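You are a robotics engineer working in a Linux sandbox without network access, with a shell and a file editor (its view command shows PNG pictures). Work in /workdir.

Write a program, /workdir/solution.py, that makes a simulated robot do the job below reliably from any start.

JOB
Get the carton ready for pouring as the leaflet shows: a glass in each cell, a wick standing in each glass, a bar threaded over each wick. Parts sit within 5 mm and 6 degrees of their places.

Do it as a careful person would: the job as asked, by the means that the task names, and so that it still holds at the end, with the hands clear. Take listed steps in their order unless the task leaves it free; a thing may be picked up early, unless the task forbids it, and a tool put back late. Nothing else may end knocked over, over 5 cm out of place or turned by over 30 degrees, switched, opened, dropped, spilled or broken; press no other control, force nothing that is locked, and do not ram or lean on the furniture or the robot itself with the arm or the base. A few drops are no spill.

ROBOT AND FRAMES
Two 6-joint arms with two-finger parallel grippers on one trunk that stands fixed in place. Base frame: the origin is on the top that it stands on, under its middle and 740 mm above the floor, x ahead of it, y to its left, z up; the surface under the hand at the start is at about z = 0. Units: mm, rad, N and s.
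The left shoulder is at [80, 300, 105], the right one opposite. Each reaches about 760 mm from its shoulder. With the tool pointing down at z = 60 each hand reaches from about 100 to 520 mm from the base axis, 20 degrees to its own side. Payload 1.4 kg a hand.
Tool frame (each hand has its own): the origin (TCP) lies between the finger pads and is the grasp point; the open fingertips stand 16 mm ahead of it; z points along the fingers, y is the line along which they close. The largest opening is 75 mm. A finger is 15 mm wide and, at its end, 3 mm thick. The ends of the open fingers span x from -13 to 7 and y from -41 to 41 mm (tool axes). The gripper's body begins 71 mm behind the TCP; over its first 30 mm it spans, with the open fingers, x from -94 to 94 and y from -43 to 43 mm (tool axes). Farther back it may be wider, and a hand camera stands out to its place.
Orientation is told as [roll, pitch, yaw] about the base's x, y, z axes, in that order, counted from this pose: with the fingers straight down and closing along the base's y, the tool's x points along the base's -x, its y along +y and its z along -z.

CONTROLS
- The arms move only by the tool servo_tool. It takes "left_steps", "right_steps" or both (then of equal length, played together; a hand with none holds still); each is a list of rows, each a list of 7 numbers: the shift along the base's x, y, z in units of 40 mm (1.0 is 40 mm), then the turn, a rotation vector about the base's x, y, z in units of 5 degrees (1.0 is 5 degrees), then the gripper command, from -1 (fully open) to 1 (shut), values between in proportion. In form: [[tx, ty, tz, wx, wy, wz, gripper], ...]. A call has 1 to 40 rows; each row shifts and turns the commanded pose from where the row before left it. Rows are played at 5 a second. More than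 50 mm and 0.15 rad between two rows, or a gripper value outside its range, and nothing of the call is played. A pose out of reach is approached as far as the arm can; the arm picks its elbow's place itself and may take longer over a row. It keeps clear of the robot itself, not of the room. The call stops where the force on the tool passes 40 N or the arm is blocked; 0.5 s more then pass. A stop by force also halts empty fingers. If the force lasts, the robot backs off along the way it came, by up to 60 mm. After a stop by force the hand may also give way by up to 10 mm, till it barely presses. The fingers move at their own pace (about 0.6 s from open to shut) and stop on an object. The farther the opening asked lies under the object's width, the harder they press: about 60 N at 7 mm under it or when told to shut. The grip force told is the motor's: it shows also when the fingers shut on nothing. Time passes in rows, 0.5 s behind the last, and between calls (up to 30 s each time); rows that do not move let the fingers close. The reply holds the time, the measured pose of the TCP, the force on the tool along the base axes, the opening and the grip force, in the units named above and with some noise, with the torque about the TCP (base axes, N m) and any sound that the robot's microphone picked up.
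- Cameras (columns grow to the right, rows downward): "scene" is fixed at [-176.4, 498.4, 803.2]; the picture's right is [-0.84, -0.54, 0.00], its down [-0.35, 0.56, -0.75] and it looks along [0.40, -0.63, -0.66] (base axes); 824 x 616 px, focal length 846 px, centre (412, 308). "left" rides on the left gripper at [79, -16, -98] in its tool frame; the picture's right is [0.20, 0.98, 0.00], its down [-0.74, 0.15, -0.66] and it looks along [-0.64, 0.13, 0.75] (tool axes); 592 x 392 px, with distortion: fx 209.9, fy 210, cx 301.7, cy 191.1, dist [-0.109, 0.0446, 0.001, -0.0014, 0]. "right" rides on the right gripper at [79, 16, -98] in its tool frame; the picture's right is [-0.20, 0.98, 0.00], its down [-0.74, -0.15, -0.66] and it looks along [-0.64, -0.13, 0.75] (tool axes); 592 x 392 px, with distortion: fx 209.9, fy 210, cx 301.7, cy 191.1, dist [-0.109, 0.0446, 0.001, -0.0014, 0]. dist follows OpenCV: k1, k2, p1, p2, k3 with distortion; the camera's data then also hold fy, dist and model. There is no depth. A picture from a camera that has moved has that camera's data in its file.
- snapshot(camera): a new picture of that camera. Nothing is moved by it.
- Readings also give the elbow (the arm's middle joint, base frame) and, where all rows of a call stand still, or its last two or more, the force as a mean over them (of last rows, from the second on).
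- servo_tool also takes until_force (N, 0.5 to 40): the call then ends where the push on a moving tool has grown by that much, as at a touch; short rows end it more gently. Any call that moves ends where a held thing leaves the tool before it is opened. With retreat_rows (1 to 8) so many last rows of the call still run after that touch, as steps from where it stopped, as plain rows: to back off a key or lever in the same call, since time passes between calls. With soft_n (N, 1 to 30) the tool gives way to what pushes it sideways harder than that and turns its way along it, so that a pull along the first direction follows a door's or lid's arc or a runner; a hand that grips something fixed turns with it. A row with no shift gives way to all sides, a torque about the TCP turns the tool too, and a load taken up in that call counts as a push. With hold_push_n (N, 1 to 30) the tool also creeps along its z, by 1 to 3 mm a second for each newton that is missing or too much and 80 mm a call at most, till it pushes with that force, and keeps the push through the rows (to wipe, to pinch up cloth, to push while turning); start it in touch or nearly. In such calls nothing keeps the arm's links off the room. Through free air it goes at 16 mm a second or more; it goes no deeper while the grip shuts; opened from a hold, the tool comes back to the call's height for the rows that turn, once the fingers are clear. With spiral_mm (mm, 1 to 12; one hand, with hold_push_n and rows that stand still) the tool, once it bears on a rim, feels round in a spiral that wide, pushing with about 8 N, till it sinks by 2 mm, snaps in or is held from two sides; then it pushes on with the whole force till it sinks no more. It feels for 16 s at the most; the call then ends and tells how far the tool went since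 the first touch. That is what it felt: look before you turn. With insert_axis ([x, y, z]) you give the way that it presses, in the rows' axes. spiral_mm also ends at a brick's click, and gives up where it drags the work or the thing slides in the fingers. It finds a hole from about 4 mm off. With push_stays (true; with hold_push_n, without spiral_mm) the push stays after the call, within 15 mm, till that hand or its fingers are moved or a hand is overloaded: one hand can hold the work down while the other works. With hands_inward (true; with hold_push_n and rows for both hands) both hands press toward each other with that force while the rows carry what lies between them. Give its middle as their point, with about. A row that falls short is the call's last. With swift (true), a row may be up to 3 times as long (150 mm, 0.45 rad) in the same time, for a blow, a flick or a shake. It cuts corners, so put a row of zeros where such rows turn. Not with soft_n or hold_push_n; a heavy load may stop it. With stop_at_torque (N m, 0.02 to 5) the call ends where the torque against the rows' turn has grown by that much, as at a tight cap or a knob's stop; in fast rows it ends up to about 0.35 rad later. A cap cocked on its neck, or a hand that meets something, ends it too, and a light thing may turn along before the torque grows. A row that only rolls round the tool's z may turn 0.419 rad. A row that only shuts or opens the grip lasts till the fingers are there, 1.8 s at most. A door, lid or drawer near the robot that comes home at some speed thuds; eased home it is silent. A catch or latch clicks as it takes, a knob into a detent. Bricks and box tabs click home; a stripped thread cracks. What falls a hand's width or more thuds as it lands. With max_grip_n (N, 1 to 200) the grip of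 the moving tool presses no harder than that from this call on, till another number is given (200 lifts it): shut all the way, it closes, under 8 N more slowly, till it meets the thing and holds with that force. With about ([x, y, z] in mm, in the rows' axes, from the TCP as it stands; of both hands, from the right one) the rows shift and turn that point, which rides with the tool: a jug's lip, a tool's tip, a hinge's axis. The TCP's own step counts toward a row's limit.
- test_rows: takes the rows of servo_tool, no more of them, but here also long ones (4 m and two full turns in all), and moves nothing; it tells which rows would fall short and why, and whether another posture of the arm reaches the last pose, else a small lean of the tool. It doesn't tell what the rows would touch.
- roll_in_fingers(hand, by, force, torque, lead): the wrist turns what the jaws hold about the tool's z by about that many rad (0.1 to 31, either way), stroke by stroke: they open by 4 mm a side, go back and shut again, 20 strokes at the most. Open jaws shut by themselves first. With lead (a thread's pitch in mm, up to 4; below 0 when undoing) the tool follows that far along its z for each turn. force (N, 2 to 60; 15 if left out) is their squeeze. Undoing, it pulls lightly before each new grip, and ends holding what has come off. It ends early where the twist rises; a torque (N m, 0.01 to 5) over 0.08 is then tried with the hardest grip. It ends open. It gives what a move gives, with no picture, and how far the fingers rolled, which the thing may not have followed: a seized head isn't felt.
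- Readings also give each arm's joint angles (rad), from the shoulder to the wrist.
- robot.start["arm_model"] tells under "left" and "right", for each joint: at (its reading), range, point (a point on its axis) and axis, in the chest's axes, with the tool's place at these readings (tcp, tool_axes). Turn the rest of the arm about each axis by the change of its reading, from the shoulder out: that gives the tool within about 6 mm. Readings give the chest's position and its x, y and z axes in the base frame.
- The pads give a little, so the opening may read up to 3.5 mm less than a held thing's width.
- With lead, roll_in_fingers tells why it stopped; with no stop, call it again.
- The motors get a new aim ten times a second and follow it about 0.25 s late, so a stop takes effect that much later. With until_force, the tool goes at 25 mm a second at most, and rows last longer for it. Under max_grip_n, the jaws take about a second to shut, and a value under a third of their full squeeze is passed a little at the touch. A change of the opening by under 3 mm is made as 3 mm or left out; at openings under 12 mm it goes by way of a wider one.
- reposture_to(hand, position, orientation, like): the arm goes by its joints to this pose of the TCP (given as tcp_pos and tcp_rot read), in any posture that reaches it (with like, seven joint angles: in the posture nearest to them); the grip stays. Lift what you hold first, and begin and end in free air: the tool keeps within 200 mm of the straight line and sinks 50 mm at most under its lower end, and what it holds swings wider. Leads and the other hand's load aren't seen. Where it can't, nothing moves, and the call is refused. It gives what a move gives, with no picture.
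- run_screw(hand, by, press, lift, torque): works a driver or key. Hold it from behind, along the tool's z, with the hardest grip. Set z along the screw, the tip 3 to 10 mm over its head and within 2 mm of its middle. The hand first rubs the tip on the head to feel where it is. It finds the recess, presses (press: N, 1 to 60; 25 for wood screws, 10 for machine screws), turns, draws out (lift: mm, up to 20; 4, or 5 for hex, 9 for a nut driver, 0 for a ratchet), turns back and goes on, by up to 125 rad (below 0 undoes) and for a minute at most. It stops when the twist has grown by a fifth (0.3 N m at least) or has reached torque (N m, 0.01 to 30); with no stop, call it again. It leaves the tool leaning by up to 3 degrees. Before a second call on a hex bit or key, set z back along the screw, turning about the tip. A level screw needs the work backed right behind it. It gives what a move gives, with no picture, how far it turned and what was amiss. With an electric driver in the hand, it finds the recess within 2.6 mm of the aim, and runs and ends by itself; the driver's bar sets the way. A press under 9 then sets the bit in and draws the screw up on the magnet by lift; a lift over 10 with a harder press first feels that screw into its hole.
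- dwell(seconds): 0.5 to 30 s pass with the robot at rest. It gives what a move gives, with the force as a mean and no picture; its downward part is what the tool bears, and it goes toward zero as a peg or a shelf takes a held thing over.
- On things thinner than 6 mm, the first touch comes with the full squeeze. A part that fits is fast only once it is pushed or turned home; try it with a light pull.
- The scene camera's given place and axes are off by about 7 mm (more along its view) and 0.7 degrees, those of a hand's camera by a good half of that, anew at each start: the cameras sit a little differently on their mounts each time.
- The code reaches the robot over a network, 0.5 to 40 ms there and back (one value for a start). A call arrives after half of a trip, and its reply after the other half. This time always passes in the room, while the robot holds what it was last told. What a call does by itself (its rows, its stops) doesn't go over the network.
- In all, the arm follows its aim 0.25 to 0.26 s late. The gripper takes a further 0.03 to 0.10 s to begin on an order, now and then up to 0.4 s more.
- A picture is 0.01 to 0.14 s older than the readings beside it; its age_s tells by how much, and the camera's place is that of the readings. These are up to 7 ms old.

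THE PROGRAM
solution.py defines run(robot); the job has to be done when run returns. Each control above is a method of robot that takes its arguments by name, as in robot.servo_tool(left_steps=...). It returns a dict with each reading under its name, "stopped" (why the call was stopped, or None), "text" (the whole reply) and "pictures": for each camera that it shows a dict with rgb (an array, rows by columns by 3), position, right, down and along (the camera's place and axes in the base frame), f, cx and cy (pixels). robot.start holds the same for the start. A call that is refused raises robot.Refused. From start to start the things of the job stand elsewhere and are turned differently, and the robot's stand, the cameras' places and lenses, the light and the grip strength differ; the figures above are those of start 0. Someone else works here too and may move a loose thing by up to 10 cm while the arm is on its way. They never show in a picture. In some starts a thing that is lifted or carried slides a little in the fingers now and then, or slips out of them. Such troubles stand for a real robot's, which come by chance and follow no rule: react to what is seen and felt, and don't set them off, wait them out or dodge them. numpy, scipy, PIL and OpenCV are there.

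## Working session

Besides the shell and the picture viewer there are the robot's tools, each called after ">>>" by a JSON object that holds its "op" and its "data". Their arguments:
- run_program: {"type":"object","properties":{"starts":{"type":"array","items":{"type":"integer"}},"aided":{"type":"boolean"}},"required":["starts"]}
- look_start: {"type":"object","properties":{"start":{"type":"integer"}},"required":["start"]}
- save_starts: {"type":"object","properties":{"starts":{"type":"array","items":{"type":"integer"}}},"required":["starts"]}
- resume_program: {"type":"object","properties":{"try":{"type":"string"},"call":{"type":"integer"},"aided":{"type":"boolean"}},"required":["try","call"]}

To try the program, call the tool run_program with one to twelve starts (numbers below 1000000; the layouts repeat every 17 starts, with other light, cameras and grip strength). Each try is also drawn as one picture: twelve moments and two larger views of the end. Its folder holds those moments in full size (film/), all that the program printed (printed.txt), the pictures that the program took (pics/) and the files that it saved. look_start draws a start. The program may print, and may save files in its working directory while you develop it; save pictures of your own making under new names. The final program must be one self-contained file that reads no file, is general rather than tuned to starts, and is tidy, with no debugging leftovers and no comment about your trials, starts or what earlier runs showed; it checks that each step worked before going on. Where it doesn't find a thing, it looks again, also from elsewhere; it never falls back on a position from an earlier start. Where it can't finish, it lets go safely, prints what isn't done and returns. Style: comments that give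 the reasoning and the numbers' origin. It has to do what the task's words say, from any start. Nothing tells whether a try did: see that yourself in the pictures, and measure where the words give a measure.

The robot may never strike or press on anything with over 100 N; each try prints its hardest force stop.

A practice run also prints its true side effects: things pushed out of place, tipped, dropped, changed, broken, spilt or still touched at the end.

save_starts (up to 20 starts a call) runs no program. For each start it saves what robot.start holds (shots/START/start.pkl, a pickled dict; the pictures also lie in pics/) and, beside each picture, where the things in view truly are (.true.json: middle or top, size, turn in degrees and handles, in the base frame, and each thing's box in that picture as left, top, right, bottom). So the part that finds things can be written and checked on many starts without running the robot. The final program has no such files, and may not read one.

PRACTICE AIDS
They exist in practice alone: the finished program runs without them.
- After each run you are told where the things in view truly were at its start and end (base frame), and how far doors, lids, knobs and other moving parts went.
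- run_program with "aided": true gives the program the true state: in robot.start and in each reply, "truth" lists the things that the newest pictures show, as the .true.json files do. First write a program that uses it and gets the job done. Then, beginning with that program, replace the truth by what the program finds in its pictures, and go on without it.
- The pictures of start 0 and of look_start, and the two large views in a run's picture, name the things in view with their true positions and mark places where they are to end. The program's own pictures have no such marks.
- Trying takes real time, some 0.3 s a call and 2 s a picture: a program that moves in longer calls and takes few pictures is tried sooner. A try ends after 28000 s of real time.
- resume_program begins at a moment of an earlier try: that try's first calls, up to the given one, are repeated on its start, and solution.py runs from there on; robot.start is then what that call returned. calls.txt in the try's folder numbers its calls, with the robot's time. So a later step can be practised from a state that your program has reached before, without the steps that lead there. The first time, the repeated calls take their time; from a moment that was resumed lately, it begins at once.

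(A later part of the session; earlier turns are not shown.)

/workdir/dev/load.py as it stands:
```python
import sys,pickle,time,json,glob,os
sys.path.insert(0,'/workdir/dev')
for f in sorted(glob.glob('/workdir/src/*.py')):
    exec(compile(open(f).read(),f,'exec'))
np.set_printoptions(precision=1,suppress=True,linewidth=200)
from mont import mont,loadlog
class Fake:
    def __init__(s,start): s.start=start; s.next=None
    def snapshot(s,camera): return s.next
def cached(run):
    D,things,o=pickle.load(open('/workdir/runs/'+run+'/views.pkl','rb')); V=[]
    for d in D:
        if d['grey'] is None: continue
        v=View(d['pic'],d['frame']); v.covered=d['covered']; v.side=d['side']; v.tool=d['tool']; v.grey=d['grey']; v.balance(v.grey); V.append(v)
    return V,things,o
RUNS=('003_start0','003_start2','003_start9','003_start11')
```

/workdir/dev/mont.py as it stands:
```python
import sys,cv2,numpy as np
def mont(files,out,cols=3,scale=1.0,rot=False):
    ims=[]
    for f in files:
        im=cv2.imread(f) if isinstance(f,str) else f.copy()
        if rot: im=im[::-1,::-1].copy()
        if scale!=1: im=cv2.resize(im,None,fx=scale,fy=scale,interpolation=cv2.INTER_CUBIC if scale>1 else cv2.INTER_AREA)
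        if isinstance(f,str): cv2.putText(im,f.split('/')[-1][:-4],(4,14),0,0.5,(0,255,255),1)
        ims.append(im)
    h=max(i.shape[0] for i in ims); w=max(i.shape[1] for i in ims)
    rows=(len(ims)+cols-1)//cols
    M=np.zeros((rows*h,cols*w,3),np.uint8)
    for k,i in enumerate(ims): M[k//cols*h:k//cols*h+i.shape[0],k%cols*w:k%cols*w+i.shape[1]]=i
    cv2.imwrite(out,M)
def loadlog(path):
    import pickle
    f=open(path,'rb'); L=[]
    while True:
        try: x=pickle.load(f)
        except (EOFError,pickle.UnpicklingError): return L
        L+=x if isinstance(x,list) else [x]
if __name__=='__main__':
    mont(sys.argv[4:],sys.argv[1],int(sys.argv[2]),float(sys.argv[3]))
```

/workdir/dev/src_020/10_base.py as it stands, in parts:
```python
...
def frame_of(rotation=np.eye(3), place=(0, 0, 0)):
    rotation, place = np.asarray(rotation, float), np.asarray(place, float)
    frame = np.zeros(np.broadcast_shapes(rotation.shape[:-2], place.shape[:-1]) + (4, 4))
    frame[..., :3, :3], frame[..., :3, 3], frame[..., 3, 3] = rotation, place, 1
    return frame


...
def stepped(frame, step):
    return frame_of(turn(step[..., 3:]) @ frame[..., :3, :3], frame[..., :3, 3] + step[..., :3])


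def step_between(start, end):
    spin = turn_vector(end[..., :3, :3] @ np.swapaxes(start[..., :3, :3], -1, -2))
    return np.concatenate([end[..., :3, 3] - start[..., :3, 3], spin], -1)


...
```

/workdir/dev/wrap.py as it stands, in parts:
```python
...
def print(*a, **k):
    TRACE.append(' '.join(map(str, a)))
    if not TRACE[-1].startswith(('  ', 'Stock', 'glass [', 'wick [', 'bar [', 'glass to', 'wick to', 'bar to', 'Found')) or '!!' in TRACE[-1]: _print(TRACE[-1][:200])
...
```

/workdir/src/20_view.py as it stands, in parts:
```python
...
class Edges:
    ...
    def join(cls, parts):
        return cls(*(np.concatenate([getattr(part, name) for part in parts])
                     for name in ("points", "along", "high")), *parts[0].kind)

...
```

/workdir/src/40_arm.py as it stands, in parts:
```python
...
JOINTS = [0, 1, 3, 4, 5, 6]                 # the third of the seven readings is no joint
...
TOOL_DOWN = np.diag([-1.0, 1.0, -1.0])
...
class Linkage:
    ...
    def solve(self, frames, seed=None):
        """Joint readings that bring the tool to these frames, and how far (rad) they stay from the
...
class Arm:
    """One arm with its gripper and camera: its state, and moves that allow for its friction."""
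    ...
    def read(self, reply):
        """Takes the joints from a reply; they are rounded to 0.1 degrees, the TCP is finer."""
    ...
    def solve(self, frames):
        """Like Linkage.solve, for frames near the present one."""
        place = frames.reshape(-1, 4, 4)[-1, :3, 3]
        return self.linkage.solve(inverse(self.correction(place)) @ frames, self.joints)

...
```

View /workdir/runs/025_start300044/film.png

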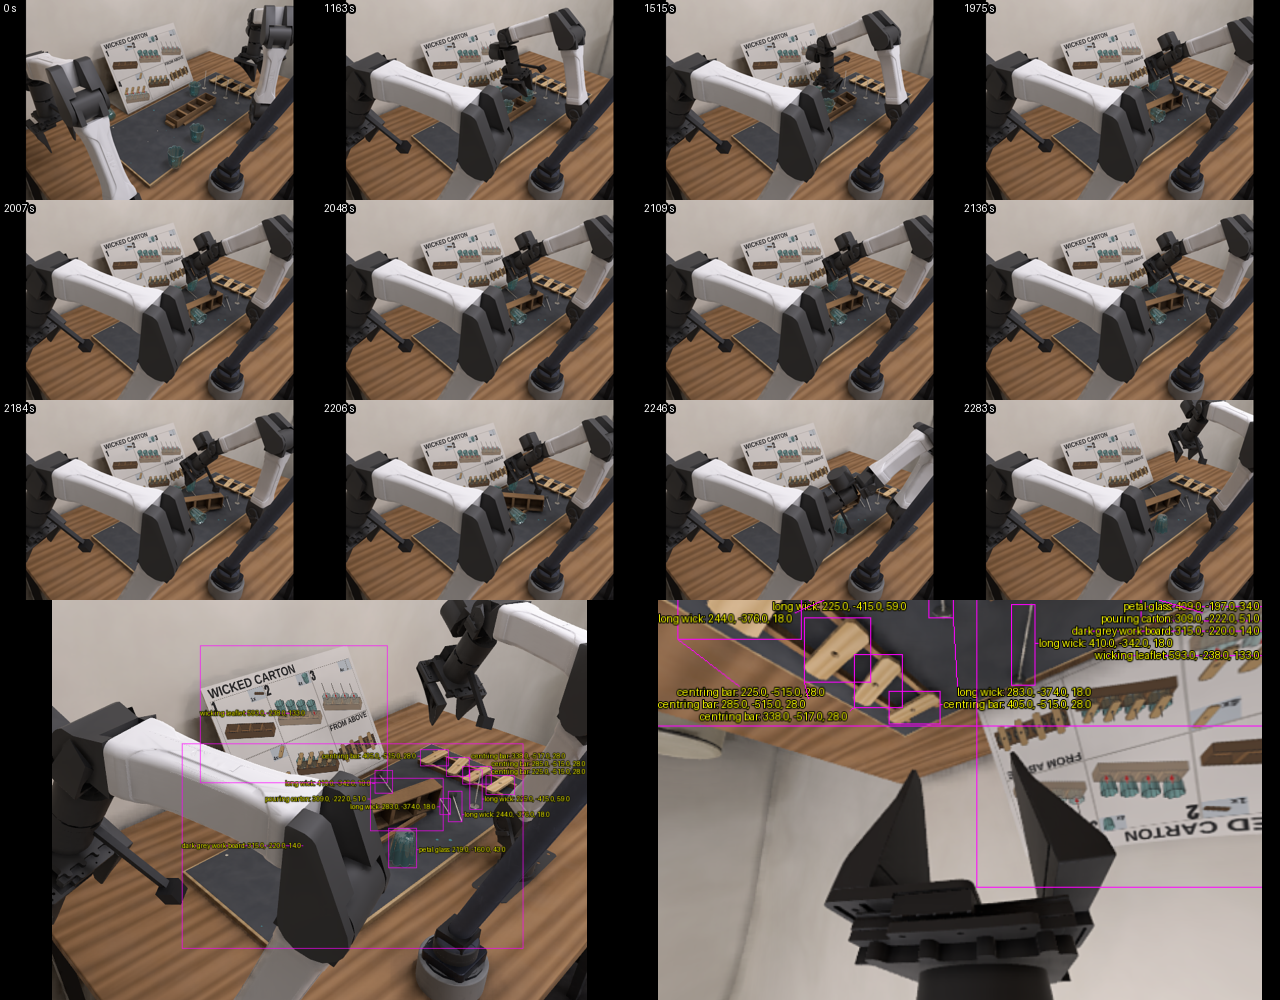

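```bash
cd /workdir; T=runs/025_start300044/trace.txt; n=$(grep -n "call 246" $T | head -1 | cut -d: -f1); tail -n +$((n-6)) $T | cut -c1-200 | head -130
```

```text
    #235 glass ok at [-70.5 207.7  43. ] moved [ 0.1 -0.1 -0. ] tilt 0 yaw -15 err [-0.5 -0.3 -0. ] true tilt 0 yaw -149
      settle (1.5, 2.5, 0.05) calls 1 from [ -1.3   0.6 -11.3  -2.4   2.6  -0.8] to [ 0.8 -0.1 -0.  -0.3 -0.3 -0.2] worst 0.5
    #237 glass ok at [-70.4 207.7  43. ] moved [ 0.  -0.1 -0. ] tilt 0 yaw -15 err [-0.4 -0.3 -0. ] true tilt 0 yaw -149
      settle (1.5, 1, 0.04) calls 2 from [  0.9   0.1 -28.9  -8.2   4.3  -0.1] to [ 0.3 -0.3 -0.3 -0.4 -0.2  0. ] worst 0.3
    #240 glass ok at [-70.4 207.7  43. ] moved [-0. -0. -0.] tilt 0 yaw -15 err [-0.4 -0.3 -0. ] true tilt 0 yaw -149
    #245 glass ok at [-70.9 204.7  66.5] moved [ 0.3 -0.   0. ] tilt 4 yaw -15 err [-0.9 -0.3 -0.5] true tilt 5 yaw -149
  !! call 246 stopped: stopped in row 12 (right hand): the held thing left the tool; the commanded pose is now the measured one
A step failed: the right arm stopped in row 12 (right hand): the held thing left the tool; the commanded pose is now the measured one
Found [('glass', [-100.1, 67.1, 34.5], 1.45, 0.41)]
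    #258 glass ok at [-0.6 30.3 46. ] moved [-0.2 -0.1  0. ] tilt 0 yaw 90 err [-0.6  0.3  0. ] true tilt 0 yaw -45
    #258 glass ok at [ 3.9 92.5 45.9] moved [ 4.1 -1.5 -0.1] tilt 0 yaw 48 err [-1.1  0.5 -0.1] true tilt 0 yaw 48
    #258 glass ok at [ -0.7 -94.2  46. ] moved [ 0.1  0.3 -0. ] tilt 0 yaw -46 err [ 0.3  0.8 -0. ] true tilt 0 yaw -90
Stock: [('glass', [-0.6, 30.3, 46.0], 0.4), ('glass', [3.9, 92.5, 45.9], 3.1), ('glass', [-0.7, -94.2, 46.0], 0.5)]
glass [ 3.9 92.5 45.9] right fault 0.79 
    #261 glass ok at [ 3.9 92.4 45.8] moved [-0.  -0.1 -0.1] tilt 0 yaw 48 err [-1.1  0.4 -0.2] true tilt 0 yaw 48
      settle (1.5, 2.5, 0.05) calls 1 from [  2.2   1.6 -10.4  -2.6   2.4   0.8] to [-0.7 -0.6 -1.  -0.5  0.3 -0.3] worst 0.6
    #263 glass ok at [ 4.  92.4 45.8] moved [ 0.1 -0.  -0. ] tilt 0 yaw 48 err [-1.   0.4 -0.2] true tilt 0 yaw 48
      settle (1.5, 1, 0.04) calls 2 from [ -1.   -0.6 -29.7  -6.4   8.5  -0.6] to [ 0.6 -0.2 -0.2  0.2  0.4  0.3] worst 0.4
    #266 glass ok at [ 4.  92.4 45.8] moved [ 0. -0.  0.] tilt 0 yaw 48 err [-1.   0.4 -0.2] true tilt 0 yaw 48
    #270 glass ok at [ 4.  92.3 45.9] moved [-0.1 -0.1 -0. ] tilt 0 yaw 48 err [-1.   0.3 -0.1] true tilt 0 yaw 48
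glass to [ 0. 93. 46.]
    #272 glass ok at [ 4.1 92.3 45.8] moved [-0.1 -0.1 -0. ] tilt 1 yaw 48 err [-0.9  0.3 -0.2] true tilt 0 yaw 48
      settle (0.8, 1.2, 0.025) calls 3 from [-3.6  1.4  2.7  1.3 -0.2 -4.8] to [ 0.5 -0.1 -0.   0.1 -0.3  0.3] worst 0.6
    #277 glass ok at [-0.1 93.5 48.6] moved [-0.1 -0.  -0. ] tilt 0 yaw 45 err [-0.1  0.5 -0.4] true tilt 1 yaw 45
    #280 glass ok at [-0.2 93.4 48.2] moved [-0.1 -0.1 -0. ] tilt 0 yaw 45 err [-0.2  0.4 -0.8] true tilt 1 yaw 45
    #282 glass ok at [-0.2 93.4 48.1] moved [-0.1 -0.1 -0. ] tilt 0 yaw 45 err [-0.2  0.4 -0.9] true tilt 1 yaw 45
    #285 glass ok at [-0.6 93.2 45.8] moved [-0.1 -0.1 -0. ] tilt 0 yaw 45 err [-0.6  0.2 -0.2] true tilt 1 yaw 45
    #288 glass ok at [-1.  93.3 46. ] moved [-0.4  0.1 -0. ] tilt 0 yaw 45 err [-1.   0.3 -0. ] true tilt 0 yaw 45
glass [-100.1   67.1   34.5] right fault inf 
    #291 glass MOVED at [-105.8   62.9   34.4] moved [-5.7 -4.2 -0.1] tilt 83 yaw -75 err [-5.8 -4.1  0.4] true tilt 84 yaw -72
      settle (1.5, 2.5, 0.05) calls 7 from [-15.1 -12.2 -26.9   3.2   7.1  -6.2] to [ -9.7 -12.8  -6.2  11.   -0.4  -5.1] worst 10.7
    #299 glass MOVED at [-100.    67.4   34.5] moved [5.8 4.6 0.1] tilt 83 yaw -75 err [0.  0.4 0.5] true tilt 84 yaw -72
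      settle (1.5, 1, 0.04) calls 7 from [ -4.5 -10.2 -58.2 -13.3  19.8  -3.4] to [-8.5 -8.7 -2.  10.3 -1.9 -5.7] worst 8.1
    #307 glass ok at [-99.8  67.4  34.5] moved [ 0.2 -0.   0. ] tilt 83 yaw -75 err [0.2 0.4 0.5] true tilt 84 yaw -72
    #312 glass ok at [-100.4   68.8   52.2] moved [0.4 0.5 0.5] tilt 82 yaw -69 err [-0.4  0.8 -0.8] true tilt 84 yaw -67
    #315 glass ok at [-28.5 217.1  73.4] moved [-0.4  0.2 -0.7] tilt 4 yaw 6 err [-0.5  0.1  0.4] true tilt 3 yaw 7
    #317 glass ok at [-28.6 215.2  71.4] moved [-0.4  0.1 -0.7] tilt 4 yaw 6 err [-0.6 -0.8  0.4] true tilt 3 yaw 7
      settle (2, 3, 0.05) calls 7 from [ -8.3  -4.6 -11.4   6.6   3.4 -11. ] to [-5.  -2.7 -6.1  8.1  2.1 -7. ] worst 2.8
    #326 glass ok at [-31.6 215.2  67.9] moved [-0.2  0.1 -0.3] tilt 4 yaw 4 err [-0.6  0.2 -0.1] true tilt 4 yaw 4
      settle (2, 3, 0.05) calls 7 from [-4.9 -3.7 -8.   9.5  2.3 -6.9] to [-3.3 -6.9 -7.2  2.8  0.5 -7.1] worst 3.8
    #335 glass ok at [-31.8 216.4  67.7] moved [-0.2  0.2 -0.3] tilt 2 yaw 4 err [-0.8  0.4 -0.3] true tilt 1 yaw 4
glass to [-35. 210.  43.]
    #337 glass ok at [-31.7 215.9  67.6] moved [-0.2  0.1 -0.3] tilt 2 yaw 4 err [-0.7 -0.1 -0.4] true tilt 1 yaw 4
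      settle (0.8, 1.2, 0.025) calls 7 from [ -3.8  -5.6 -22.1   0.    2.7  -7.5] to [-0.5 -4.1  0.5  4.2 -0.3 -5.1] worst 5.1
    #346 glass ok at [-34.2 216.4  44.9] moved [-0.2  0.2 -0.3] tilt 1 yaw 2 err [-0.2  0.4 -1.1] true tilt 2 yaw 3
      settle (0.8, 1.2, 0.025) calls 7 from [-0.6 -5.4  0.6  2.3  0.1 -4. ] to [-0.4  2.  -1.1  5.8  0.4 -5.3] worst 3.1
    #355 glass ok at [-35.3 209.   46.2] moved [-0.2  0.2 -0.2] tilt 3 yaw 3 err [-0.3 -1.  -0.8] true tilt 4 yaw 3
      settle (0.8, 1.2, 0.025) calls 7 from [ 0.5  3.2 -0.8  6.5 -0.  -5.5] to [-0.2 -2.7  0.1  2.1 -0.1 -3.7] worst 3.4
    #364 glass ok at [-34.  214.   45.7] moved [-0.2  0.3 -0.2] tilt 0 yaw 2 err [ 0.  -1.  -0.3] true tilt 2 yaw 2
    #367 glass ok at [-33.1 217.   45.8] moved [-0.2  0.1 -0.2] tilt 4 yaw 5 err [-0.1  0.  -0.2] true tilt 5 yaw 5
    #369 glass ok at [-33.  217.2  45.9] moved [-0.2  0.2 -0.2] tilt 4 yaw 5 err [ 0.   0.2 -1.1] true tilt 5 yaw 5
      settle (0.8, 1.2, 0.025) calls 7 from [-1.6 -4.8 -0.4  7.  -0.7 -9. ] to [ 0.2  1.2 -1.   2.9 -1.7 -2.5] worst 1.7
    #378 glass ok at [-34.  208.5  46.1] moved [-0.2  0.2 -0.2] tilt 1 yaw 1 err [-1.  -0.5 -0.9] true tilt 3 yaw 1
      settle (0.8, 1.2, 0.025) calls 4 from [-0.2  2.6 -0.6  2.6 -1.9 -1.6] to [ 0.1 -0.1  0.5  1.5  0.1 -1.8] worst 0.9
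    #384 glass ok at [-35.1 211.3  45.1] moved [-0.2  0.2 -0.2] tilt 1 yaw 1 err [-0.1 -0.7 -0.9] true tilt 2 yaw 2
    #387 glass ok at [-34.6 213.5  44.6] moved [-0.2  0.3 -0.2] tilt 2 yaw 3 err [-0.6 -0.5 -0.4] true tilt 3 yaw 3
    #389 glass ok at [-34.5 213.5  44.6] moved [-0.2  0.2 -0.2] tilt 2 yaw 3 err [-0.5 -0.5 -0.4] true tilt 3 yaw 3
      settle (0.8, 1.2, 0.025) calls 3 from [-0.  -1.9  0.8  4.5 -0.6 -5.3] to [-0.2 -0.4  0.2  1.1  0.6 -1.8] worst 0.9
    #394 glass ok at [-34.9 210.5  45.4] moved [-0.1  0.5  0.2] tilt 1 yaw -1 err [ 0.1 -0.5 -1.6] true tilt 5 yaw -1
    #397 glass ok at [-34.4 212.5  45.1] moved [-0.1  0.5  0.2] tilt 3 yaw 1 err [ 0.6  0.5 -1.9] true tilt 6 yaw 0
    #400 glass MOVED at [-35.2 209.1  42.8] moved [-0.8 -3.4 -0.2] tilt 1 yaw -3 err [-1.2  0.1 -0.2] true tilt 0 yaw -3
glass [-35.2 209.1  42.8] right fault inf 
    #403 glass ok at [-35.4 209.   42.9] moved [-0.2 -0.1  0.1] tilt 0 yaw -3 err [-1.4 -0.  -0.1] true tilt 0 yaw -3
      settle (1.5, 2.5, 0.05) calls 7 from [  7.4 -15.4 -24.9   2.6  -8.9   0.8] to [ -1.1  -6.2 -18.    6.   -5.3  -3.8] worst 7.2
    #411 glass ok at [-35.4 208.9  43.1] moved [-0.  -0.1  0.2] tilt 0 yaw -3 err [-1.4 -0.1  0.1] true tilt 0 yaw -3
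      settle (1.5, 1, 0.04) calls 7 from [ -1.5  -3.  -44.6  -0.4  -0.2  -5.6] to [  1.2  -6.6 -16.5   4.2  -6.5   2.3] worst 16.5
    #419 glass ok at [-35.5 209.   43. ] moved [-0.1  0.1 -0.1] tilt 0 yaw -3 err [-1.5 -0.  -0. ] true tilt 0 yaw -3
    #424 glass MOVED at [-42.3 219.5  90.1] moved [ 2.7 -2.5 -1.1] tilt 4 yaw -0 err [-1.3  0.5  0.1] true tilt 4 yaw -1
    #427 glass ok at [ -4.6 -18.   92.6] moved [ 0.1 -0.1 -0. ] tilt 11 yaw -134 err [-0.6  1.  -0.4] true tilt 10 yaw -134
    #429 glass ok at [ -4.1 -18.1  93.2] moved [ 0.1 -0.4 -0.4] tilt 11 yaw -134 err [-0.1  0.9  0.2] true tilt 10 yaw -134
      settle (2, 3, 0.05) calls 7 from [ -0.5 -16.   -7.7  -6.2  -1.8  -1.7] to [  3.2 -15.4  -3.   -5.9  -2.4  -6. ] worst 7.8
    #438 glass ok at [-10.1 -18.2  88. ] moved [-0.2  0.5  0.7] tilt 10 yaw -131 err [-3.1  0.8 -1. ] true tilt 10 yaw -132
      settle (2, 3, 0.05) calls 7 from [  6.  -16.3  -2.5  -6.7  -3.2  -7.3] to [ -0.6 -13.6  -3.7  -7.   -0.8  -1. ] worst 6.8
    #447 glass ok at [ -0.4 -22.1  89.8] moved [ 0.3 -1.4 -1.4] tilt 11 yaw -135 err [ 1.6 -0.1 -0.2] true tilt 10 yaw -135
glass to [  0. -31.  46.]
    #449 glass ok at [ -4.7 -19.9  88.3] moved [ 0.2 -0.7 -0.5] tilt 11 yaw -134 err [-0.7  1.1  0.3] true tilt 10 yaw -135
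      settle (0.8, 1.2, 0.025) calls 7 from [  0.7 -13.8 -40.3  -9.4  15.4  -0.6] to [-24.3 -21.2 -22.4 -10.6   9.2   0.2] worst 40.3
    #458 glass MOVED at [ 26.7 -18.1  76.5] moved [-1.8 -4.2  1.8] tilt 5 yaw -133 err [-0.3  0.9  0.5] true tilt 3 yaw -133
      settle (0.8, 1.2, 0.025) calls 7 from [-28.1 -13.6 -28.1  -2.6   6.6  -3.2] to [  4.7 -10.1  -2.8  -3.9  -2.8  -0.3] worst 14.0
    #467 glass MOVED at [ -4.  -27.4  62. ] moved [ 3.2 -5.6 12. ] tilt 6 yaw -137 err [-2.  -2.4 -3. ] true tilt 14 yaw -130
      settle (0.8, 1.2, 0.025) calls 7 from [  1.8  -2.9 -13.6   1.6   9.    4.2] to [ 6.5 -3.9  0.1 -1.1 -0.9 -2.2] worst 9.5
    #476 glass MOVED at [ -3.9 -21.5  46.4] moved [ 0.6  6.8 -1.7] tilt 2 yaw -131 err [  3.1  -0.5 -43.6] true tilt 5 yaw -128
    #479 glass LOST at [-13.4 -15.7  42.8] moved [0. 0. 0.] tilt 3 yaw -131 err [ -0.4   1.3 -43.2] true tilt 6 yaw -128
    #479 glass LOST at [-13.4 -15.7  42.8] moved [0. 0. 0.] tilt 3 yaw -131 err [ -0.4   1.3 -43.2] true tilt 6 yaw -128
A step failed: the glass is not seen in the fingers
    #482 glass LOST at [-19.4 -13.3  44.4] moved [0. 0. 0.] tilt 4 yaw -131 err [ -0.4  -0.3 -43.6] true tilt 7 yaw -128
    #482 glass LOST at [-19.4 -13.3  44.4] moved [0. 0. 0.] tilt 4 yaw -131 err [ -0.4  -0.3 -43.6] true tilt 7 yaw -128
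    #484 glass LOST at [-19.5 -12.8  44.5] moved [0. 0. 0.] tilt 5 yaw -131 err [ -0.5   0.2 -43.5] true tilt 7 yaw -128
    #484 glass LOST at [-19.5 -12.8  44.5] moved [0. 0. 0.] tilt 5 yaw -131 err [ -0.5   0.2 -43.5] true tilt 7 yaw -128
      settle (1.5, 3, 0.05) calls 7 from [ 0.1 -0.6 12.2  1.8 -5.6 -0.1] to [ 6.2 -1.4  2.  -0.7 -3.5 -2.1] worst 4.3
    #493 glass LOST at [-26.8 -14.1  53.5] moved [0. 0. 0.] tilt 5 yaw -130 err [  0.2   1.9 -47.5] true tilt 7 yaw -127
    #493 glass LOST at [-26.8 -14.1  53.5] moved [0. 0. 0.] tilt 5 yaw -130 err [  0.2   1.9 -47.5] true tilt 7 yaw -127
    #495 glass LOST at [-26.6 -11.5  54.5] moved [0. 0. 0.] tilt 6 yaw -130 err [  0.4   3.5 -47.5] true tilt 7 yaw -127
    #495 glass LOST at [-26.6 -11.5  54.5] moved [0. 0. 0.] tilt 6 yaw -130 err [  0.4   3.5 -47.5] true tilt 7 yaw -127
      settle (1.5, 3, 0.05) calls 7 from [ 6.7 -2.7 14.6  0.9 -9.4 -1.8] to [ 9.4 -3.8  3.2 -1.  -5.3 -0.8] worst 6.7
    #504 glass MOVED at [-33.   -8.6  63.5] moved [-0.7  3.9 -0.8] tilt 17 yaw -129 err [ -0.    8.4 -48.5] true tilt 7 yaw -127
    #506 glass LOST at [-29.9  -8.2  64.5] moved [0. 0. 0.] tilt 17 yaw -129 err [  2.1   7.8 -47.5] true tilt 7 yaw -127
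    #506 glass LOST at [-29.9  -8.2  64.5] moved [0. 0. 0.] tilt 17 yaw -129 err [  2.1   7.8 -47.5] true tilt 7 yaw -127
      settle (1.5, 3, 0.05) calls 2 from [  9.6 -12.2  15.7 -17.9 -12.4  -6.4] to [-1.1  0.7  2.3 -1.  -0.2 -0.4] worst 0.9
    #510 glass LOST at [-25.3 -18.8  76.6] moved [0. 0. 0.] tilt 9 yaw -130 err [  6.7  -2.8 -51.4] true tilt 8 yaw -130
    #510 glass LOST at [-25.3 -18.8  76.6] moved [0. 0. 0.] tilt 9 yaw -130 err [  6.7  -2.8 -51.4] true tilt 8 yaw -130
    #512 glass LOST at [-24.6 -14.9  79.2] moved [0. 0. 0.] tilt 10 yaw -130 err [  9.4  -0.9 -49.8] true tilt 7 yaw -130
    #512 glass MOVED at [-28.6 -37.1  83.4] moved [ -3.9 -22.2   4.2] tilt 27 yaw -121 err [  5.4 -23.1 -45.6] true tilt 7 yaw -130
      settle (1.5, 3, 0.05) calls 7 from [  5.2  39.    7.3  62.2 -11.7 -16.3] to [ -1.1 -11.   -0.7  -2.9   2.5  -1.6] worst 7.4
    #521 glass LOST at [-23.7  -6.3  95.1] moved [0. 0. 0.] tilt 15 yaw -129 err [ 10.3   8.7 -47.9] true tilt 36 yaw -146
    #521 glass LOST at [-23.7  -6.3  95.1] moved [0. 0. 0.] tilt 15 yaw -129 err [ 10.3   8.7 -47.9] true tilt 36 yaw -146
    #524 glass LOST at [100.  -50.7  73.5] moved [0. 0. 0.] tilt 22 yaw -121 err [ -1.  -18.7 -45.5] true tilt 3 yaw -132
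    #524 glass LOST at [100.  -50.7  73.5] moved [0. 0. 0.] tilt 22 yaw -121 err [ -1.  -18.7 -45.5] true tilt 3 yaw -132
    #526 glass LOST at [ 99.5 -48.5  75. ] moved [0. 0. 0.] tilt 21 yaw -121 err [ -0.5 -17.5 -47. ] true tilt 4 yaw -132
    #526 glass LOST at [ 99.5 -48.5  75. ] moved [0. 0. 0.] tilt 21 yaw -121 err [ -0.5 -17.5 -47. ] true tilt 4 yaw -132
      settle (2, 3, 0.05) calls 2 from [  5.7  29.4 -17.   38.2 -10.4 -26.3] to [-1.4  1.2 -0.3  0.1  2.4 -0.7] worst 0.9
    #530 glass LOST at [106.2 -36.8  57.2] moved [0. 0. 0.] tilt 4 yaw -135 err [  4.2  -0.8 -50.8] true tilt 25 yaw -150
    #530 glass LOST at [106.2 -36.8  57.2] moved [0. 0. 0.] tilt 4 yaw -135 err [  4.2  -0.8 -50.8] true tilt 25 yaw -150
      settle (2, 3, 0.05) calls 7 from [-3.4  7.   2.7  1.5  2.4  0.4] to [ -1.7 -12.2  -6.6  -4.9   0.6  -1.2] worst 6.2
    #539 glass LOST at [104.8 -13.6  68.2] moved [0. 0. 0.] tilt 5 yaw -134 err [  3.8   5.4 -48.8] true tilt 28 yaw -150
    #539 glass LOST at [104.8 -13.6  68.2] moved [0. 0. 0.] tilt 5 yaw -134 err [  3.8   5.4 -48.8] true tilt 28 yaw -150
glass to [105. -30.  43.]
    #541 glass LOST at [100.8 -18.1  64.9] moved [0. 0. 0.] tilt 4 yaw -134 err [  1.8   2.9 -51.1] true tilt 27 yaw -150
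    #541 glass LOST at [100.8 -18.1  64.9] moved [0. 0. 0.] tilt 4 yaw -134 err [  1.8   2.9 -51.1] true tilt 27 yaw -150
      settle (0.8, 1.2, 0.025) calls 7 from [  3.6 -13.5 -19.4  -5.5   3.5  -1.4] to [-1.1 -5.  -5.8 -4.1  0.3  1.1] worst 6.4
    #550 glass LOST at [111.4 -27.1  54.1] moved [0. 0. 0.] tilt 3 yaw -136 err [  3.4   2.9 -48.9] true tilt 26 yaw -152
    #550 glass LOST at [111.4 -27.1  54.1] moved [0. 0. 0.] tilt 3 yaw -136 err [  3.4   2.9 -48.9] true tilt 26 yaw -152
      settle (0.8, 1.2, 0.025) calls 7 from [-6.6 -4.3 -8.7 -4.8  2.1  1.5] to [ 0.1  1.9  4.3  1.3 -0.4 -0.4] worst 3.6
    #559 glass LOST at [104.4 -30.2  38.3] moved [0. 0. 0.] tilt 1 yaw -135 err [  0.4  -1.2 -52.7] true tilt 22 yaw -150
    #559 glass LOST at [104.4 -30.2  38.3] moved [0. 0. 0.] tilt 1 yaw -135 err [  0.4  -1.2 -52.7] true tilt 22 yaw -150
      settle (0.8, 1.2, 0.025) calls 7 from [ 1.4  0.8  7.2  1.8 -1.1 -0.8] to [  0.9  -7.1 -13.7  -4.4   1.9  -1. ] worst 11.4
    #568 glass LOST at [103.1 -24.2  62. ] moved [0. 0. 0.] tilt 3 yaw -135 err [  0.1   3.8 -51. ] true tilt 26 yaw -151
    #568 glass LOST at [103.1 -24.2  62. ] moved [0. 0. 0.] tilt 3 yaw -135 err [  0.1   3.8 -51. ] true tilt 26 yaw -151
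    #571 glass LOST at [ 99.9 -23.5  38.5] moved [0. 0. 0.] tilt 4 yaw -135 err [ -3.1   3.5 -50.5] true tilt 26 yaw -152
    #571 glass LOST at [ 99.9 -23.5  38.5] moved [0. 0. 0.] tilt 4 yaw -135 err [ -3.1   3.5 -50.5] true tilt 26 yaw -152
```

```bash
cd /workdir; grep -n "!!\|failed" runs/025_start300044/trace.txt | grep -v "^[0-9]*:A step failed: the right arm stopped" | cut -c1-170 | head -50; python3 - <<'E'
import sys; sys.path.insert(0,'dev'); from mont import loadlog
L=loadlog('runs/025_start300044/log.pkl')
print(L[246][2]['text'][:1500])
E
```

```text
100:  !! call 246 stopped: stopped in row 12 (right hand): the held thing left the tool; the commanded pose is now the measured one
178:A step failed: the glass is not seen in the fingers
238:A step failed: the glass is not where it should be
254:A step failed: the right arm cannot reach there
260:A step failed: the right arm cannot reach there
263:  !! call 661 stopped: stopped in row 2 (right hand): the held thing left the tool; the commanded pose is now the measured one
277:  !! call 688 stopped: stopped in row 10 (right hand): the force on the tool passed its limit at 40 N (the readings are from after the stop); the commanded pose is no
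335:A step failed: the glass is not where it should be
345:A step failed: the glass is not where it should be
349:A step failed: the left hand's pictures do not agree with the board
356:A step failed: the glass is not where it should be
357:  !! call 971 stopped: stopped in row 4 (right hand): the force on the tool passed its limit at 40 N (the readings are from after the stop); the commanded pose is now
359:A step failed: no arm can take the glass
362:A step failed: the left hand's pictures do not agree with the board
378:  !! call 1071 stopped: stopped in row 7 (right hand): the force on the tool passed its limit at 40 N (the readings are from after the stop); the commanded pose is no
387:  !! call 1091 stopped: stopped in row 9 (right hand): the force on the tool passed its limit at 41 N (the readings are from after the stop); the commanded pose is no
392:  !! call 1100 stopped: stopped in row 8 (right hand): the force on the tool passed its limit at 40 N (the readings are from after the stop); the commanded pose is no
405:  !! call 1135 stopped: stopped in row 6 (right hand): the force on the tool passed its limit at 42 N (the readings are from after the stop); the commanded pose is no
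414:  !! call 1156 stopped: stopped in row 7 (right hand): the force on the tool passed its limit at 41 N (the readings are from after the stop); the commanded pose is no
429:  !! call 1203 stopped: stopped in row 4 (right hand): the force on the tool passed its limit at 40 N (the readings are from after the stop); the commanded pose is no
442:A step failed: there is no room for the hand at the glass
448:  !! call 1255 stopped: stopped in row 4 (right hand): the force on the tool passed its limit at 40 N (the readings are from after the stop); the commanded pose is no
455:    raise Trouble("too many steps have failed")
456:<run_path>.Trouble: too many steps have failed
458:Giving up: too many steps have failed
460:  !! call 1259 stopped: stopped in row 24 (right hand): the force on the tool changed by as much as was asked; the commanded pose now lies on the row's line, as far a
clock: 421.0
left_tcp_pos: [302.9, 390.9, 216.7]
left_tcp_rot: [0.007, -0.654, 0.363]
left_contact_force: [-0.1, -0.1, -0.3]
left_wrist_torque: [0.01, 0.02, -0.01]
left_finger_gap: 75.0
left_grip_force: 0.1
left_joint angles: [-0.351, -0.422, 0.0, 1.876, 1.033, 1.585, 0.01]
left_elbow: [-22.9, 270.2, 345.8]
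right_tcp_pos: [289.3, -149.0, 163.5]
right_tcp_rot: [-0.319, -0.292, 1.651]
right_contact_force: [-0.2, 0.7, 1.6]
right_wrist_torque: [-0.03, -0.04, -0.03]
right_finger_gap: 33.8
right_grip_force: 0.0
right_joint angles: [0.681, -0.276, 0.0, 1.944, 1.047, 1.524, -0.913]
right_elbow: [20.0, -333.0, 359.0]
right joints allow a turn about the tool's z of: [3.142, -1.047]
chest position: [-0.1, -0.0, 105.0]
chest axes: [[1.0, 0.0, 0.0], [0.0, 1.0, 0.0], [0.0, 0.0, 1.0]]
stopped in row 12 (right hand): the held thing left the tool; the commanded pose is now the measured one
```

```bash
cd /workdir; export OMP_NUM_THREADS=1; cat > dev/aim.py <<'E'
exec(open('/workdir/dev/load.py').read())
def aims(L,side):
    def told(r): return frame_of(Rotation.from_euler("xyz", r[side+"_tcp_rot"]).as_matrix() @ TOOL_DOWN, r[side+"_tcp_pos"])
    aim=told(L[0][2])
    for i,(n,k,r) in enumerate(L):
        if n=='servo_tool' and side+'_steps' in k:
            for row in k[side+'_steps']: aim=stepped(aim,np.r_[np.array(row[:3])*40,np.radians(np.array(row[3:6])*5)])
            if r['stopped']: aim=told(r)
            yield i,aim,told(r),r,len(k[side+'_steps'])
if __name__=='__main__':
    L=loadlog('/workdir/runs/'+sys.argv[1]+'/log.pkl'); side=sys.argv[2]; a,b=map(int,sys.argv[3:5])
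    for i,aim,t,r,n in aims(L,side):
        if a<=i<=b:
            s=step_between(aim,t); extra=[l for l in r['text'].split('\n') if not l.startswith(('clock','left','right','chest'))]
            print(i,n,s[:3],(s[3:]@t[:3,:3]*1000).round(),np.round(r[side+'_joint angles'],2).tolist(),np.round(r[side+'_contact_force']),' '.join(extra)[:150])
E
python3 dev/aim.py 025_start300044 right 234 345
```

```text
234 21 [ 0.4 -0.6 -1.9] [-1.  6. -7.] [1.06, 0.19, 0.0, 1.65, 1.0, 1.55, -0.28] [0. 1. 0.] 
236 7 [-1.  -0.2 -2.2] [-8.  0. -1.] [1.06, 0.22, 0.0, 1.66, 1.0, 1.54, -0.28] [-1.  1. -0.] 
238 10 [ 0.4 -1.8 -1.6] [ 3.  5. -0.] [1.06, 0.32, 0.0, 1.64, 1.01, 1.55, -0.28] [-0. -1.  0.] 
239 5 [-0.3 -0.3 -1.1] [-5.  2. -2.] [1.06, 0.32, 0.0, 1.65, 1.0, 1.54, -0.28] [ 0. -0.  1.] 
241 1 [-0.4 -0.2 -1.1] [-5.  2. -2.] [1.06, 0.32, 0.0, 1.64, 1.0, 1.54, -0.28] [-1.  0.  1.] 
242 1 [-0.4 -0.2 -1.1] [-5.  2. -2.] [1.06, 0.32, 0.0, 1.64, 1.0, 1.54, -0.28] [0. 0. 1.] 
243 9 [ 0.7 -1.5 -3.5] [ 6. 12.  0.] [1.06, 0.23, 0.0, 1.68, 1.0, 1.55, -0.28] [-0.  1. -0.] 
246 22 [0. 0. 0.] [0. 0. 0.] [0.68, -0.28, 0.0, 1.94, 1.05, 1.52, -0.91] [-0.  1.  2.] stopped in row 12 (right hand): the held thing left the tool; the commanded pose is now the measured one
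247 3 [-0.2  0.5 -2. ] [-4.  2. -6.] [0.68, -0.27, 0.0, 1.94, 1.05, 1.52, -0.92] [ 0. -0. -0.] 
248 1 [-0.2  0.5 -2. ] [-4.  2. -6.] [0.68, -0.28, 0.0, 1.94, 1.05, 1.52, -0.92] [ 1.  0. -0.] 
249 1 [-0.2  0.5 -2. ] [-4.  2. -6.] [0.68, -0.28, 0.0, 1.94, 1.05, 1.52, -0.92] [1. 1. 0.] 
250 12 [-0.  -0.5 -4.7] [-14.   1.   4.] [0.69, -0.26, 0.0, 1.95, 1.08, 1.64, -1.75] [ 1.  1. -1.] 
252 11 [0.8 1.4 0.1] [ 5. -2. -2.] [0.94, -0.59, 0.0, 2.09, 1.26, 1.68, -0.97] [0. 0. 0.] 
254 25 [-1.5  0.8 -2.4] [ 10.   4. -11.] [0.57, -0.21, 0.0, 1.89, 1.09, 1.53, 1.34] [ 0. -1. -1.] 
256 11 [-0.  -0.8 -1.2] [ 3. -6. -6.] [0.3, -0.15, 0.0, 1.86, 1.05, 1.55, 1.77] [ 0. -1. -0.] 
259 1 [ 0.2 -1.1 -1. ] [ 2. -5. -3.] [0.3, -0.15, 0.0, 1.86, 1.05, 1.54, 1.77] [ 0.  0. -0.] 
260 28 [-1.8 -1.7 -2.7] [-7.  7.  3.] [0.76, 0.12, 0.0, 1.75, 1.12, 1.65, -0.87] [-0.  0. -1.] 
262 6 [ 0.1  0.3 -0.9] [-1.  1. -5.] [0.76, 0.16, 0.0, 1.74, 1.12, 1.65, -0.88] [-1.  1.  0.] 
264 10 [-1.6  0.4  0. ] [-7.  1. -7.] [0.76, 0.27, 0.0, 1.73, 1.13, 1.63, -0.89] [-0.  0.  0.] 
265 5 [-1.3  0.2 -0.8] [-6.  1. -0.] [0.76, 0.27, 0.0, 1.74, 1.12, 1.64, -0.88] [0. 0. 0.] 
267 1 [-1.3 -0.  -0.7] [-7.  2.  1.] [0.76, 0.27, 0.0, 1.74, 1.12, 1.64, -0.88] [-0. -0. -0.] 
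268 1 [-1.3 -0.  -0.7] [-7.  2.  1.] [0.76, 0.27, 0.0, 1.74, 1.12, 1.64, -0.88] [0. 1. 0.] 
273 7 [-1.6  0.5 -2. ] [-10.   0.  -2.] [0.76, 0.26, 0.0, 1.74, 1.12, 1.62, -0.83] [ 0. -1. -1.] 
274 5 [-1.6  0.8 -1.6] [-7. -2. -4.] [0.76, 0.26, 0.0, 1.74, 1.12, 1.62, -0.84] [-0.  1. -1.] 
275 5 [-1.5  0.1 -1.7] [-6.  2. -1.] [0.76, 0.26, 0.0, 1.74, 1.12, 1.62, -0.83] [ 0. -0. -1.] 
278 6 [-1.1  0.   0.4] [-2. -3. -2.] [0.76, 0.26, 0.0, 1.74, 1.12, 1.62, -0.83] [ 1. -0. -1.] 
283 5 [-1.  -0.  -0.8] [-5.  1. -3.] [0.76, 0.27, 0.0, 1.74, 1.12, 1.62, -0.83] [-0. -1. -1.] 
286 1 [-0.7  0.2 -0.7] [-3.  1. -3.] [0.76, 0.27, 0.0, 1.74, 1.12, 1.62, -0.83] [ 0.  0. -0.] 
287 11 [-1.   0.3 -0.1] [1. 1. 3.] [0.77, 0.12, 0.0, 1.75, 1.12, 1.65, -0.81] [ 0. -0.  0.] 
289 1 [-1.   0.5  0. ] [1. 1. 2.] [0.77, 0.12, 0.0, 1.75, 1.12, 1.65, -0.81] [-0.  0. -1.] 
290 21 [ 8.9  9.  14.1] [  9.  19. -82.] [1.04, -1.16, 0.0, 2.71, 0.5, 1.9, 0.19] [-0.  1.  2.] 
292 11 [ 8.9 11.8 15.1] [  0.  10. -72.] [1.1, -1.14, 0.0, 2.72, 0.52, 1.96, 0.26] [-0.  1. -0.] 
293 12 [6.4 9.5 6.2] [  2.  38. -71.] [1.09, -1.13, 0.0, 2.74, 0.53, 1.94, 0.27] [ 0.  0. -1.] 
294 13 [10.1  9.7  6.5] [ 21.  51. -84.] [1.08, -1.1, 0.0, 2.72, 0.52, 1.94, 0.26] [ 0.  1. -1.] 
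295 15 [10.3 13.1 12.1] [  10.   47. -102.] [1.09, -1.08, 0.0, 2.71, 0.52, 1.94, 0.25] [-0.  0. -0.] 
296 16 [11.8 12.6 10.6] [  16.   60. -112.] [1.08, -1.06, 0.0, 2.71, 0.52, 1.93, 0.24] [-0.  0. -2.] 
297 17 [11.3 11.7  9.9] [  23.   60. -119.] [1.1, -1.06, 0.0, 2.72, 0.52, 1.96, 0.24] [-1.  1. -0.] 
298 17 [11.1 13.  11. ] [  15.   61. -110.] [1.08, -1.06, 0.0, 2.71, 0.52, 1.93, 0.24] [ 0. -0. -1.] 
300 15 [12.5  9.   6.5] [  30.   75. -138.] [0.98, -0.68, 0.0, 2.68, 0.48, 1.82, 0.16] [ 0. -0. -2.] 
301 15 [11.6 12.1  9.8] [  16.   58. -106.] [0.98, -0.69, 0.0, 2.68, 0.47, 1.81, 0.19] [ 1. -1. -1.] 
302 14 [11.3 11.2  8.6] [  16.   61. -106.] [0.97, -0.7, 0.0, 2.69, 0.46, 1.8, 0.19] [ 0. -1. -0.] 
303 14 [10.7 11.1  6.9] [  17.   68. -114.] [0.98, -0.69, 0.0, 2.69, 0.46, 1.81, 0.19] [ 0. -0. -0.] 
304 15 [11.2 10.8  6.6] [  17.   70. -109.] [0.97, -0.69, 0.0, 2.69, 0.46, 1.8, 0.19] [-1. -1. -2.] 
305 15 [11.4 10.5  7. ] [  29.   72. -114.] [0.98, -0.68, 0.0, 2.69, 0.46, 1.82, 0.2] [ 0. -2. -2.] 
306 15 [11.5 10.7  7.4] [  21.   75. -119.] [0.97, -0.68, 0.0, 2.69, 0.46, 1.8, 0.19] [-0. -0. -0.] 
308 1 [11.6 10.2  7.6] [  22.   76. -126.] [0.97, -0.68, 0.0, 2.69, 0.46, 1.8, 0.18] [-1.  0. -0.] 
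309 1 [11.7 10.1  7.6] [  22.   76. -126.] [0.97, -0.68, 0.0, 2.69, 0.46, 1.8, 0.18] [ 0. -1.  1.] 
310 11 [5.6 4.6 0.3] [  24.  115. -131.] [1.01, -0.68, 0.0, 2.62, 0.54, 1.85, 0.13] [-1. -2. -2.] 
313 31 [ 7.9 15.6  3.6] [  16.   53. -166.] [1.4, 0.33, 0.0, 2.0, 0.72, 2.45, -1.66] [-0.  1. -1.] 
318 12 [ 8.9 13.3  4.9] [  14.   72. -150.] [1.4, 0.37, 0.0, 1.97, 0.76, 2.47, -1.62] [-2.  2. -1.] 
319 13 [ 9.2 11.9  7.7] [  17.   73. -145.] [1.4, 0.36, 0.0, 1.97, 0.77, 2.46, -1.62] [-1.  1. -0.] 
320 13 [ 9.2 13.2  5.7] [   7.   74. -148.] [1.4, 0.38, 0.0, 1.95, 0.79, 2.46, -1.6] [-0.  3. -1.] 
321 12 [ 8.4  9.3 15.3] [  29.   72. -126.] [1.4, 0.33, 0.0, 1.97, 0.79, 2.46, -1.6] [-0. -2. -0.] 
322 12 [ 8.6 11.6  2.9] [   6.   71. -155.] [1.4, 0.38, 0.0, 1.96, 0.78, 2.46, -1.6] [ 0.  1. -1.] 
323 11 [ 9.1  7.1 12.1] [  17.   63. -127.] [1.39, 0.32, 0.0, 1.98, 0.78, 2.44, -1.61] [-0. -2. -0.] 
324 13 [ 7.5 13.1  5.3] [  13.   56. -141.] [1.4, 0.37, 0.0, 1.95, 0.8, 2.44, -1.59] [-0.  2.  0.] 
327 9 [12.4  6.   7.4] [  21.   61. -110.] [1.38, 0.33, 0.0, 2.01, 0.73, 2.44, -1.6] [ 1. -1. -0.] 
328 12 [ 9.2 11.7  2.4] [   6.   63. -147.] [1.4, 0.37, 0.0, 1.98, 0.76, 2.44, -1.6] [-0.  2. -1.] 
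329 11 [ 8.9 10.3 12.7] [  22.   59. -126.] [1.39, 0.32, 0.0, 1.98, 0.76, 2.42, -1.61] [ 0. -0. -0.] 
330 12 [ 8.1 15.2  1.9] [  28.   51. -127.] [1.4, 0.36, 0.0, 1.99, 0.72, 2.42, -1.6] [ 0.  1. -1.] 
331 12 [ 8.  12.3  5.8] [  14.   54. -139.] [1.4, 0.36, 0.0, 1.97, 0.77, 2.42, -1.59] [-0.  1. -0.] 
332 11 [ 8.6 10.6  2.8] [   9.   56. -143.] [1.4, 0.36, 0.0, 1.98, 0.76, 2.42, -1.59] [ 0.  1. -0.] 
333 10 [ 8.4 16.   8.6] [  41.   47. -110.] [1.4, 0.33, 0.0, 1.99, 0.73, 2.41, -1.6] [-0.  1. -1.] 
338 9 [12.5  8.1  3.3] [  -4.   59. -128.] [1.38, 0.41, 0.0, 1.96, 0.77, 2.4, -1.58] [-0.  0. -0.] 
339 10 [ 7.7 17.2  8.8] [  47.   44. -107.] [1.4, 0.39, 0.0, 1.97, 0.73, 2.39, -1.59] [-0.  1. -1.] 
340 11 [ 7.3 10.9  3.8] [  11.   46. -134.] [1.4, 0.4, 0.0, 1.97, 0.76, 2.4, -1.58] [ 1.  1. -2.] 
341 10 [ 8.3 14.   3. ] [  27.   47. -121.] [1.4, 0.4, 0.0, 1.98, 0.72, 2.4, -1.58] [-1.  1. -1.] 
342 10 [ 7.2 12.1  9.6] [  26.   42. -117.] [1.4, 0.38, 0.0, 1.98, 0.74, 2.39, -1.58] [-0.  1. -1.] 
343 10 [ 7.5 11.2  4.2] [   8.   45. -133.] [1.4, 0.41, 0.0, 1.96, 0.78, 2.39, -1.57] [-2.  1.  1.] 
344 10 [ 8.  14.3  3.7] [  26.   41. -114.] [1.4, 0.41, 0.0, 1.96, 0.75, 2.39, -1.56] [-1.  1. -1.] 
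```

```bash
cd /workdir; export OMP_NUM_THREADS=1; python3 - <<'E'
exec(open('dev/aim.py').read().split("if __name__")[0])
L=loadlog('runs/025_start300044/log.pkl')
print(L[290][2]['text']); print([k for k in L[290][2]]); print(L[289][2]['clock'], len(L[290][1]['right_steps']))
A={i:a for i,a,t,r,n in aims(L,'right')}
arm=Arm(Fake(L[0][2]),'right'); arm.linkage.errors=arm.linkage.errors*0
aim=A[289]; q=np.array(L[289][2]['right_joint angles'])[JOINTS]
np.set_printoptions(precision=2)
for row in L[290][1]['right_steps']:
    aim=stepped(aim,np.r_[np.array(row[:3])*40,np.radians(np.array(row[3:6])*5)]); q,room=arm.linkage.solve(aim,q); print(aim[:3,3].round(),q,round(float(room),2))
print(L[0][2]['arm_model']['right']['range'])
E
sed -n 285,295p runs/025_start300044/calls.txt | cut -c1-400
```

```text
clock: 487.7
left_tcp_pos: [302.9, 390.8, 216.6]
left_tcp_rot: [0.005, -0.655, 0.363]
left_contact_force: [0.5, 0.1, -0.5]
left_wrist_torque: [-0.01, -0.01, 0.02]
left_finger_gap: 75.0
left_grip_force: 0.0
left_joint angles: [-0.351, -0.422, 0.0, 1.876, 1.033, 1.585, 0.01]
left_elbow: [-22.9, 270.2, 345.8]
right_tcp_pos: [205.0, -141.2, 130.1]
right_tcp_rot: [0.056, -1.124, 0.618]
right_contact_force: [-0.1, 1.4, 1.5]
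right_wrist_torque: [0.0, -0.04, 0.0]
right_finger_gap: 75.0
right_grip_force: 0.0
right_joint angles: [1.045, -1.162, 0.0, 2.71, 0.496, 1.899, 0.19]
right_elbow: [-50.9, -492.2, 209.9]
right hand out of reach, approached as far as the arm can: row 18 (row 18: the arm would meet the robot's body; short by 9.0 mm and 0.052 rad)
right joints allow a turn about the tool's z of: [1.92, 0.0]
chest position: [-0.1, -0.0, 105.0]
chest axes: [[1.0, 0.0, 0.0], [0.0, 1.0, 0.0], [0.0, 0.0, 1.0]]
['stopped', 'text', 'clock', 'left_tcp_pos', 'left_tcp_rot', 'left_contact_force', 'left_wrist_torque', 'left_finger_gap', 'left_grip_force', 'left_joint angles', 'left_elbow', 'right_tcp_pos', 'right_tcp_rot', 'right_contact_force', 'right_wrist_torque', 'right_finger_gap', 'right_grip_force', 'right_joint angles', 'right_elbow', 'right hand out of reach, approached as far as the arm can', "right joints allow a turn about the tool's z of", 'chest position', 'chest axes', 'truth', 'pictures']
482.4 21
[ 313. -116.  118.] [ 0.78  0.1   1.76  1.11  1.66 -0.8 ] 0.43
[ 309. -113.  119.] [ 0.79  0.05  1.81  1.05  1.67 -0.75] 0.48
[ 302. -108.  121.] [ 0.82 -0.04  1.9   0.94  1.7  -0.64] 0.59
[ 295. -103.  123.] [ 0.85 -0.13  2.    0.83  1.72 -0.54] 0.7
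[287. -97. 125.] [ 0.88 -0.22  2.1   0.72  1.74 -0.43] 0.81
[283. -95. 126.] [ 0.9  -0.27  2.15  0.67  1.75 -0.38] 0.87
[279. -92. 127.] [ 0.91 -0.32  2.19  0.61  1.77 -0.33] 0.86
[275. -90. 128.] [ 0.93 -0.36  2.24  0.56  1.78 -0.28] 0.81
[271. -87. 129.] [ 0.94 -0.41  2.29  0.5   1.79 -0.22] 0.76
[267. -85. 131.] [ 0.96 -0.45  2.34  0.45  1.8  -0.17] 0.72
[263. -82. 132.] [ 0.97 -0.5   2.39  0.39  1.81 -0.12] 0.67
[252. -90. 135.] [ 0.99 -0.6   2.45  0.38  1.83 -0.05] 0.6
[ 238. -105.  134.] [ 1.   -0.71  2.5   0.42  1.84 -0.  ] 0.55
[ 228. -117.  134.] [ 1.   -0.82  2.56  0.45  1.85  0.05] 0.5
[ 219. -127.  132.] [ 1.01 -0.93  2.61  0.47  1.86  0.1 ] 0.44
[ 210. -136.  128.] [ 1.02 -1.04  2.66  0.49  1.87  0.15] 0.39
[ 203. -143.  122.] [ 1.03 -1.15  2.72  0.51  1.88  0.2 ] 0.34
[ 197. -149.  116.] [ 1.04 -1.26  2.77  0.54  1.89  0.25] 0.27
[ 195. -152.  112.] [ 1.05 -1.32  2.8   0.55  1.9   0.27] 0.22
[ 195. -152.  112.] [ 1.05 -1.32  2.8   0.55  1.9   0.27] 0.22
[ 196. -150.  116.] [ 1.03 -1.3   2.78  0.54  1.88  0.26] 0.24
[[-2.58309, 3.01942], [-1.53589, 2.05949], [0.0, 0.0], [0.03491, 3.05433], [-1.53589, 1.53589], [0.03491, 3.10669], [-2.05949, 2.05949]]
285 475.7 s snapshot
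286 476.9 s servo_tool
287 479.6 s servo_tool
288 479.6 s snapshot
289 482.4 s servo_tool
290 487.7 s servo_tool
291 487.7 s snapshot
292 490.5 s servo_tool
293 493.6 s servo_tool
294 496.8 s servo_tool
295 500.4 s servo_tool
```

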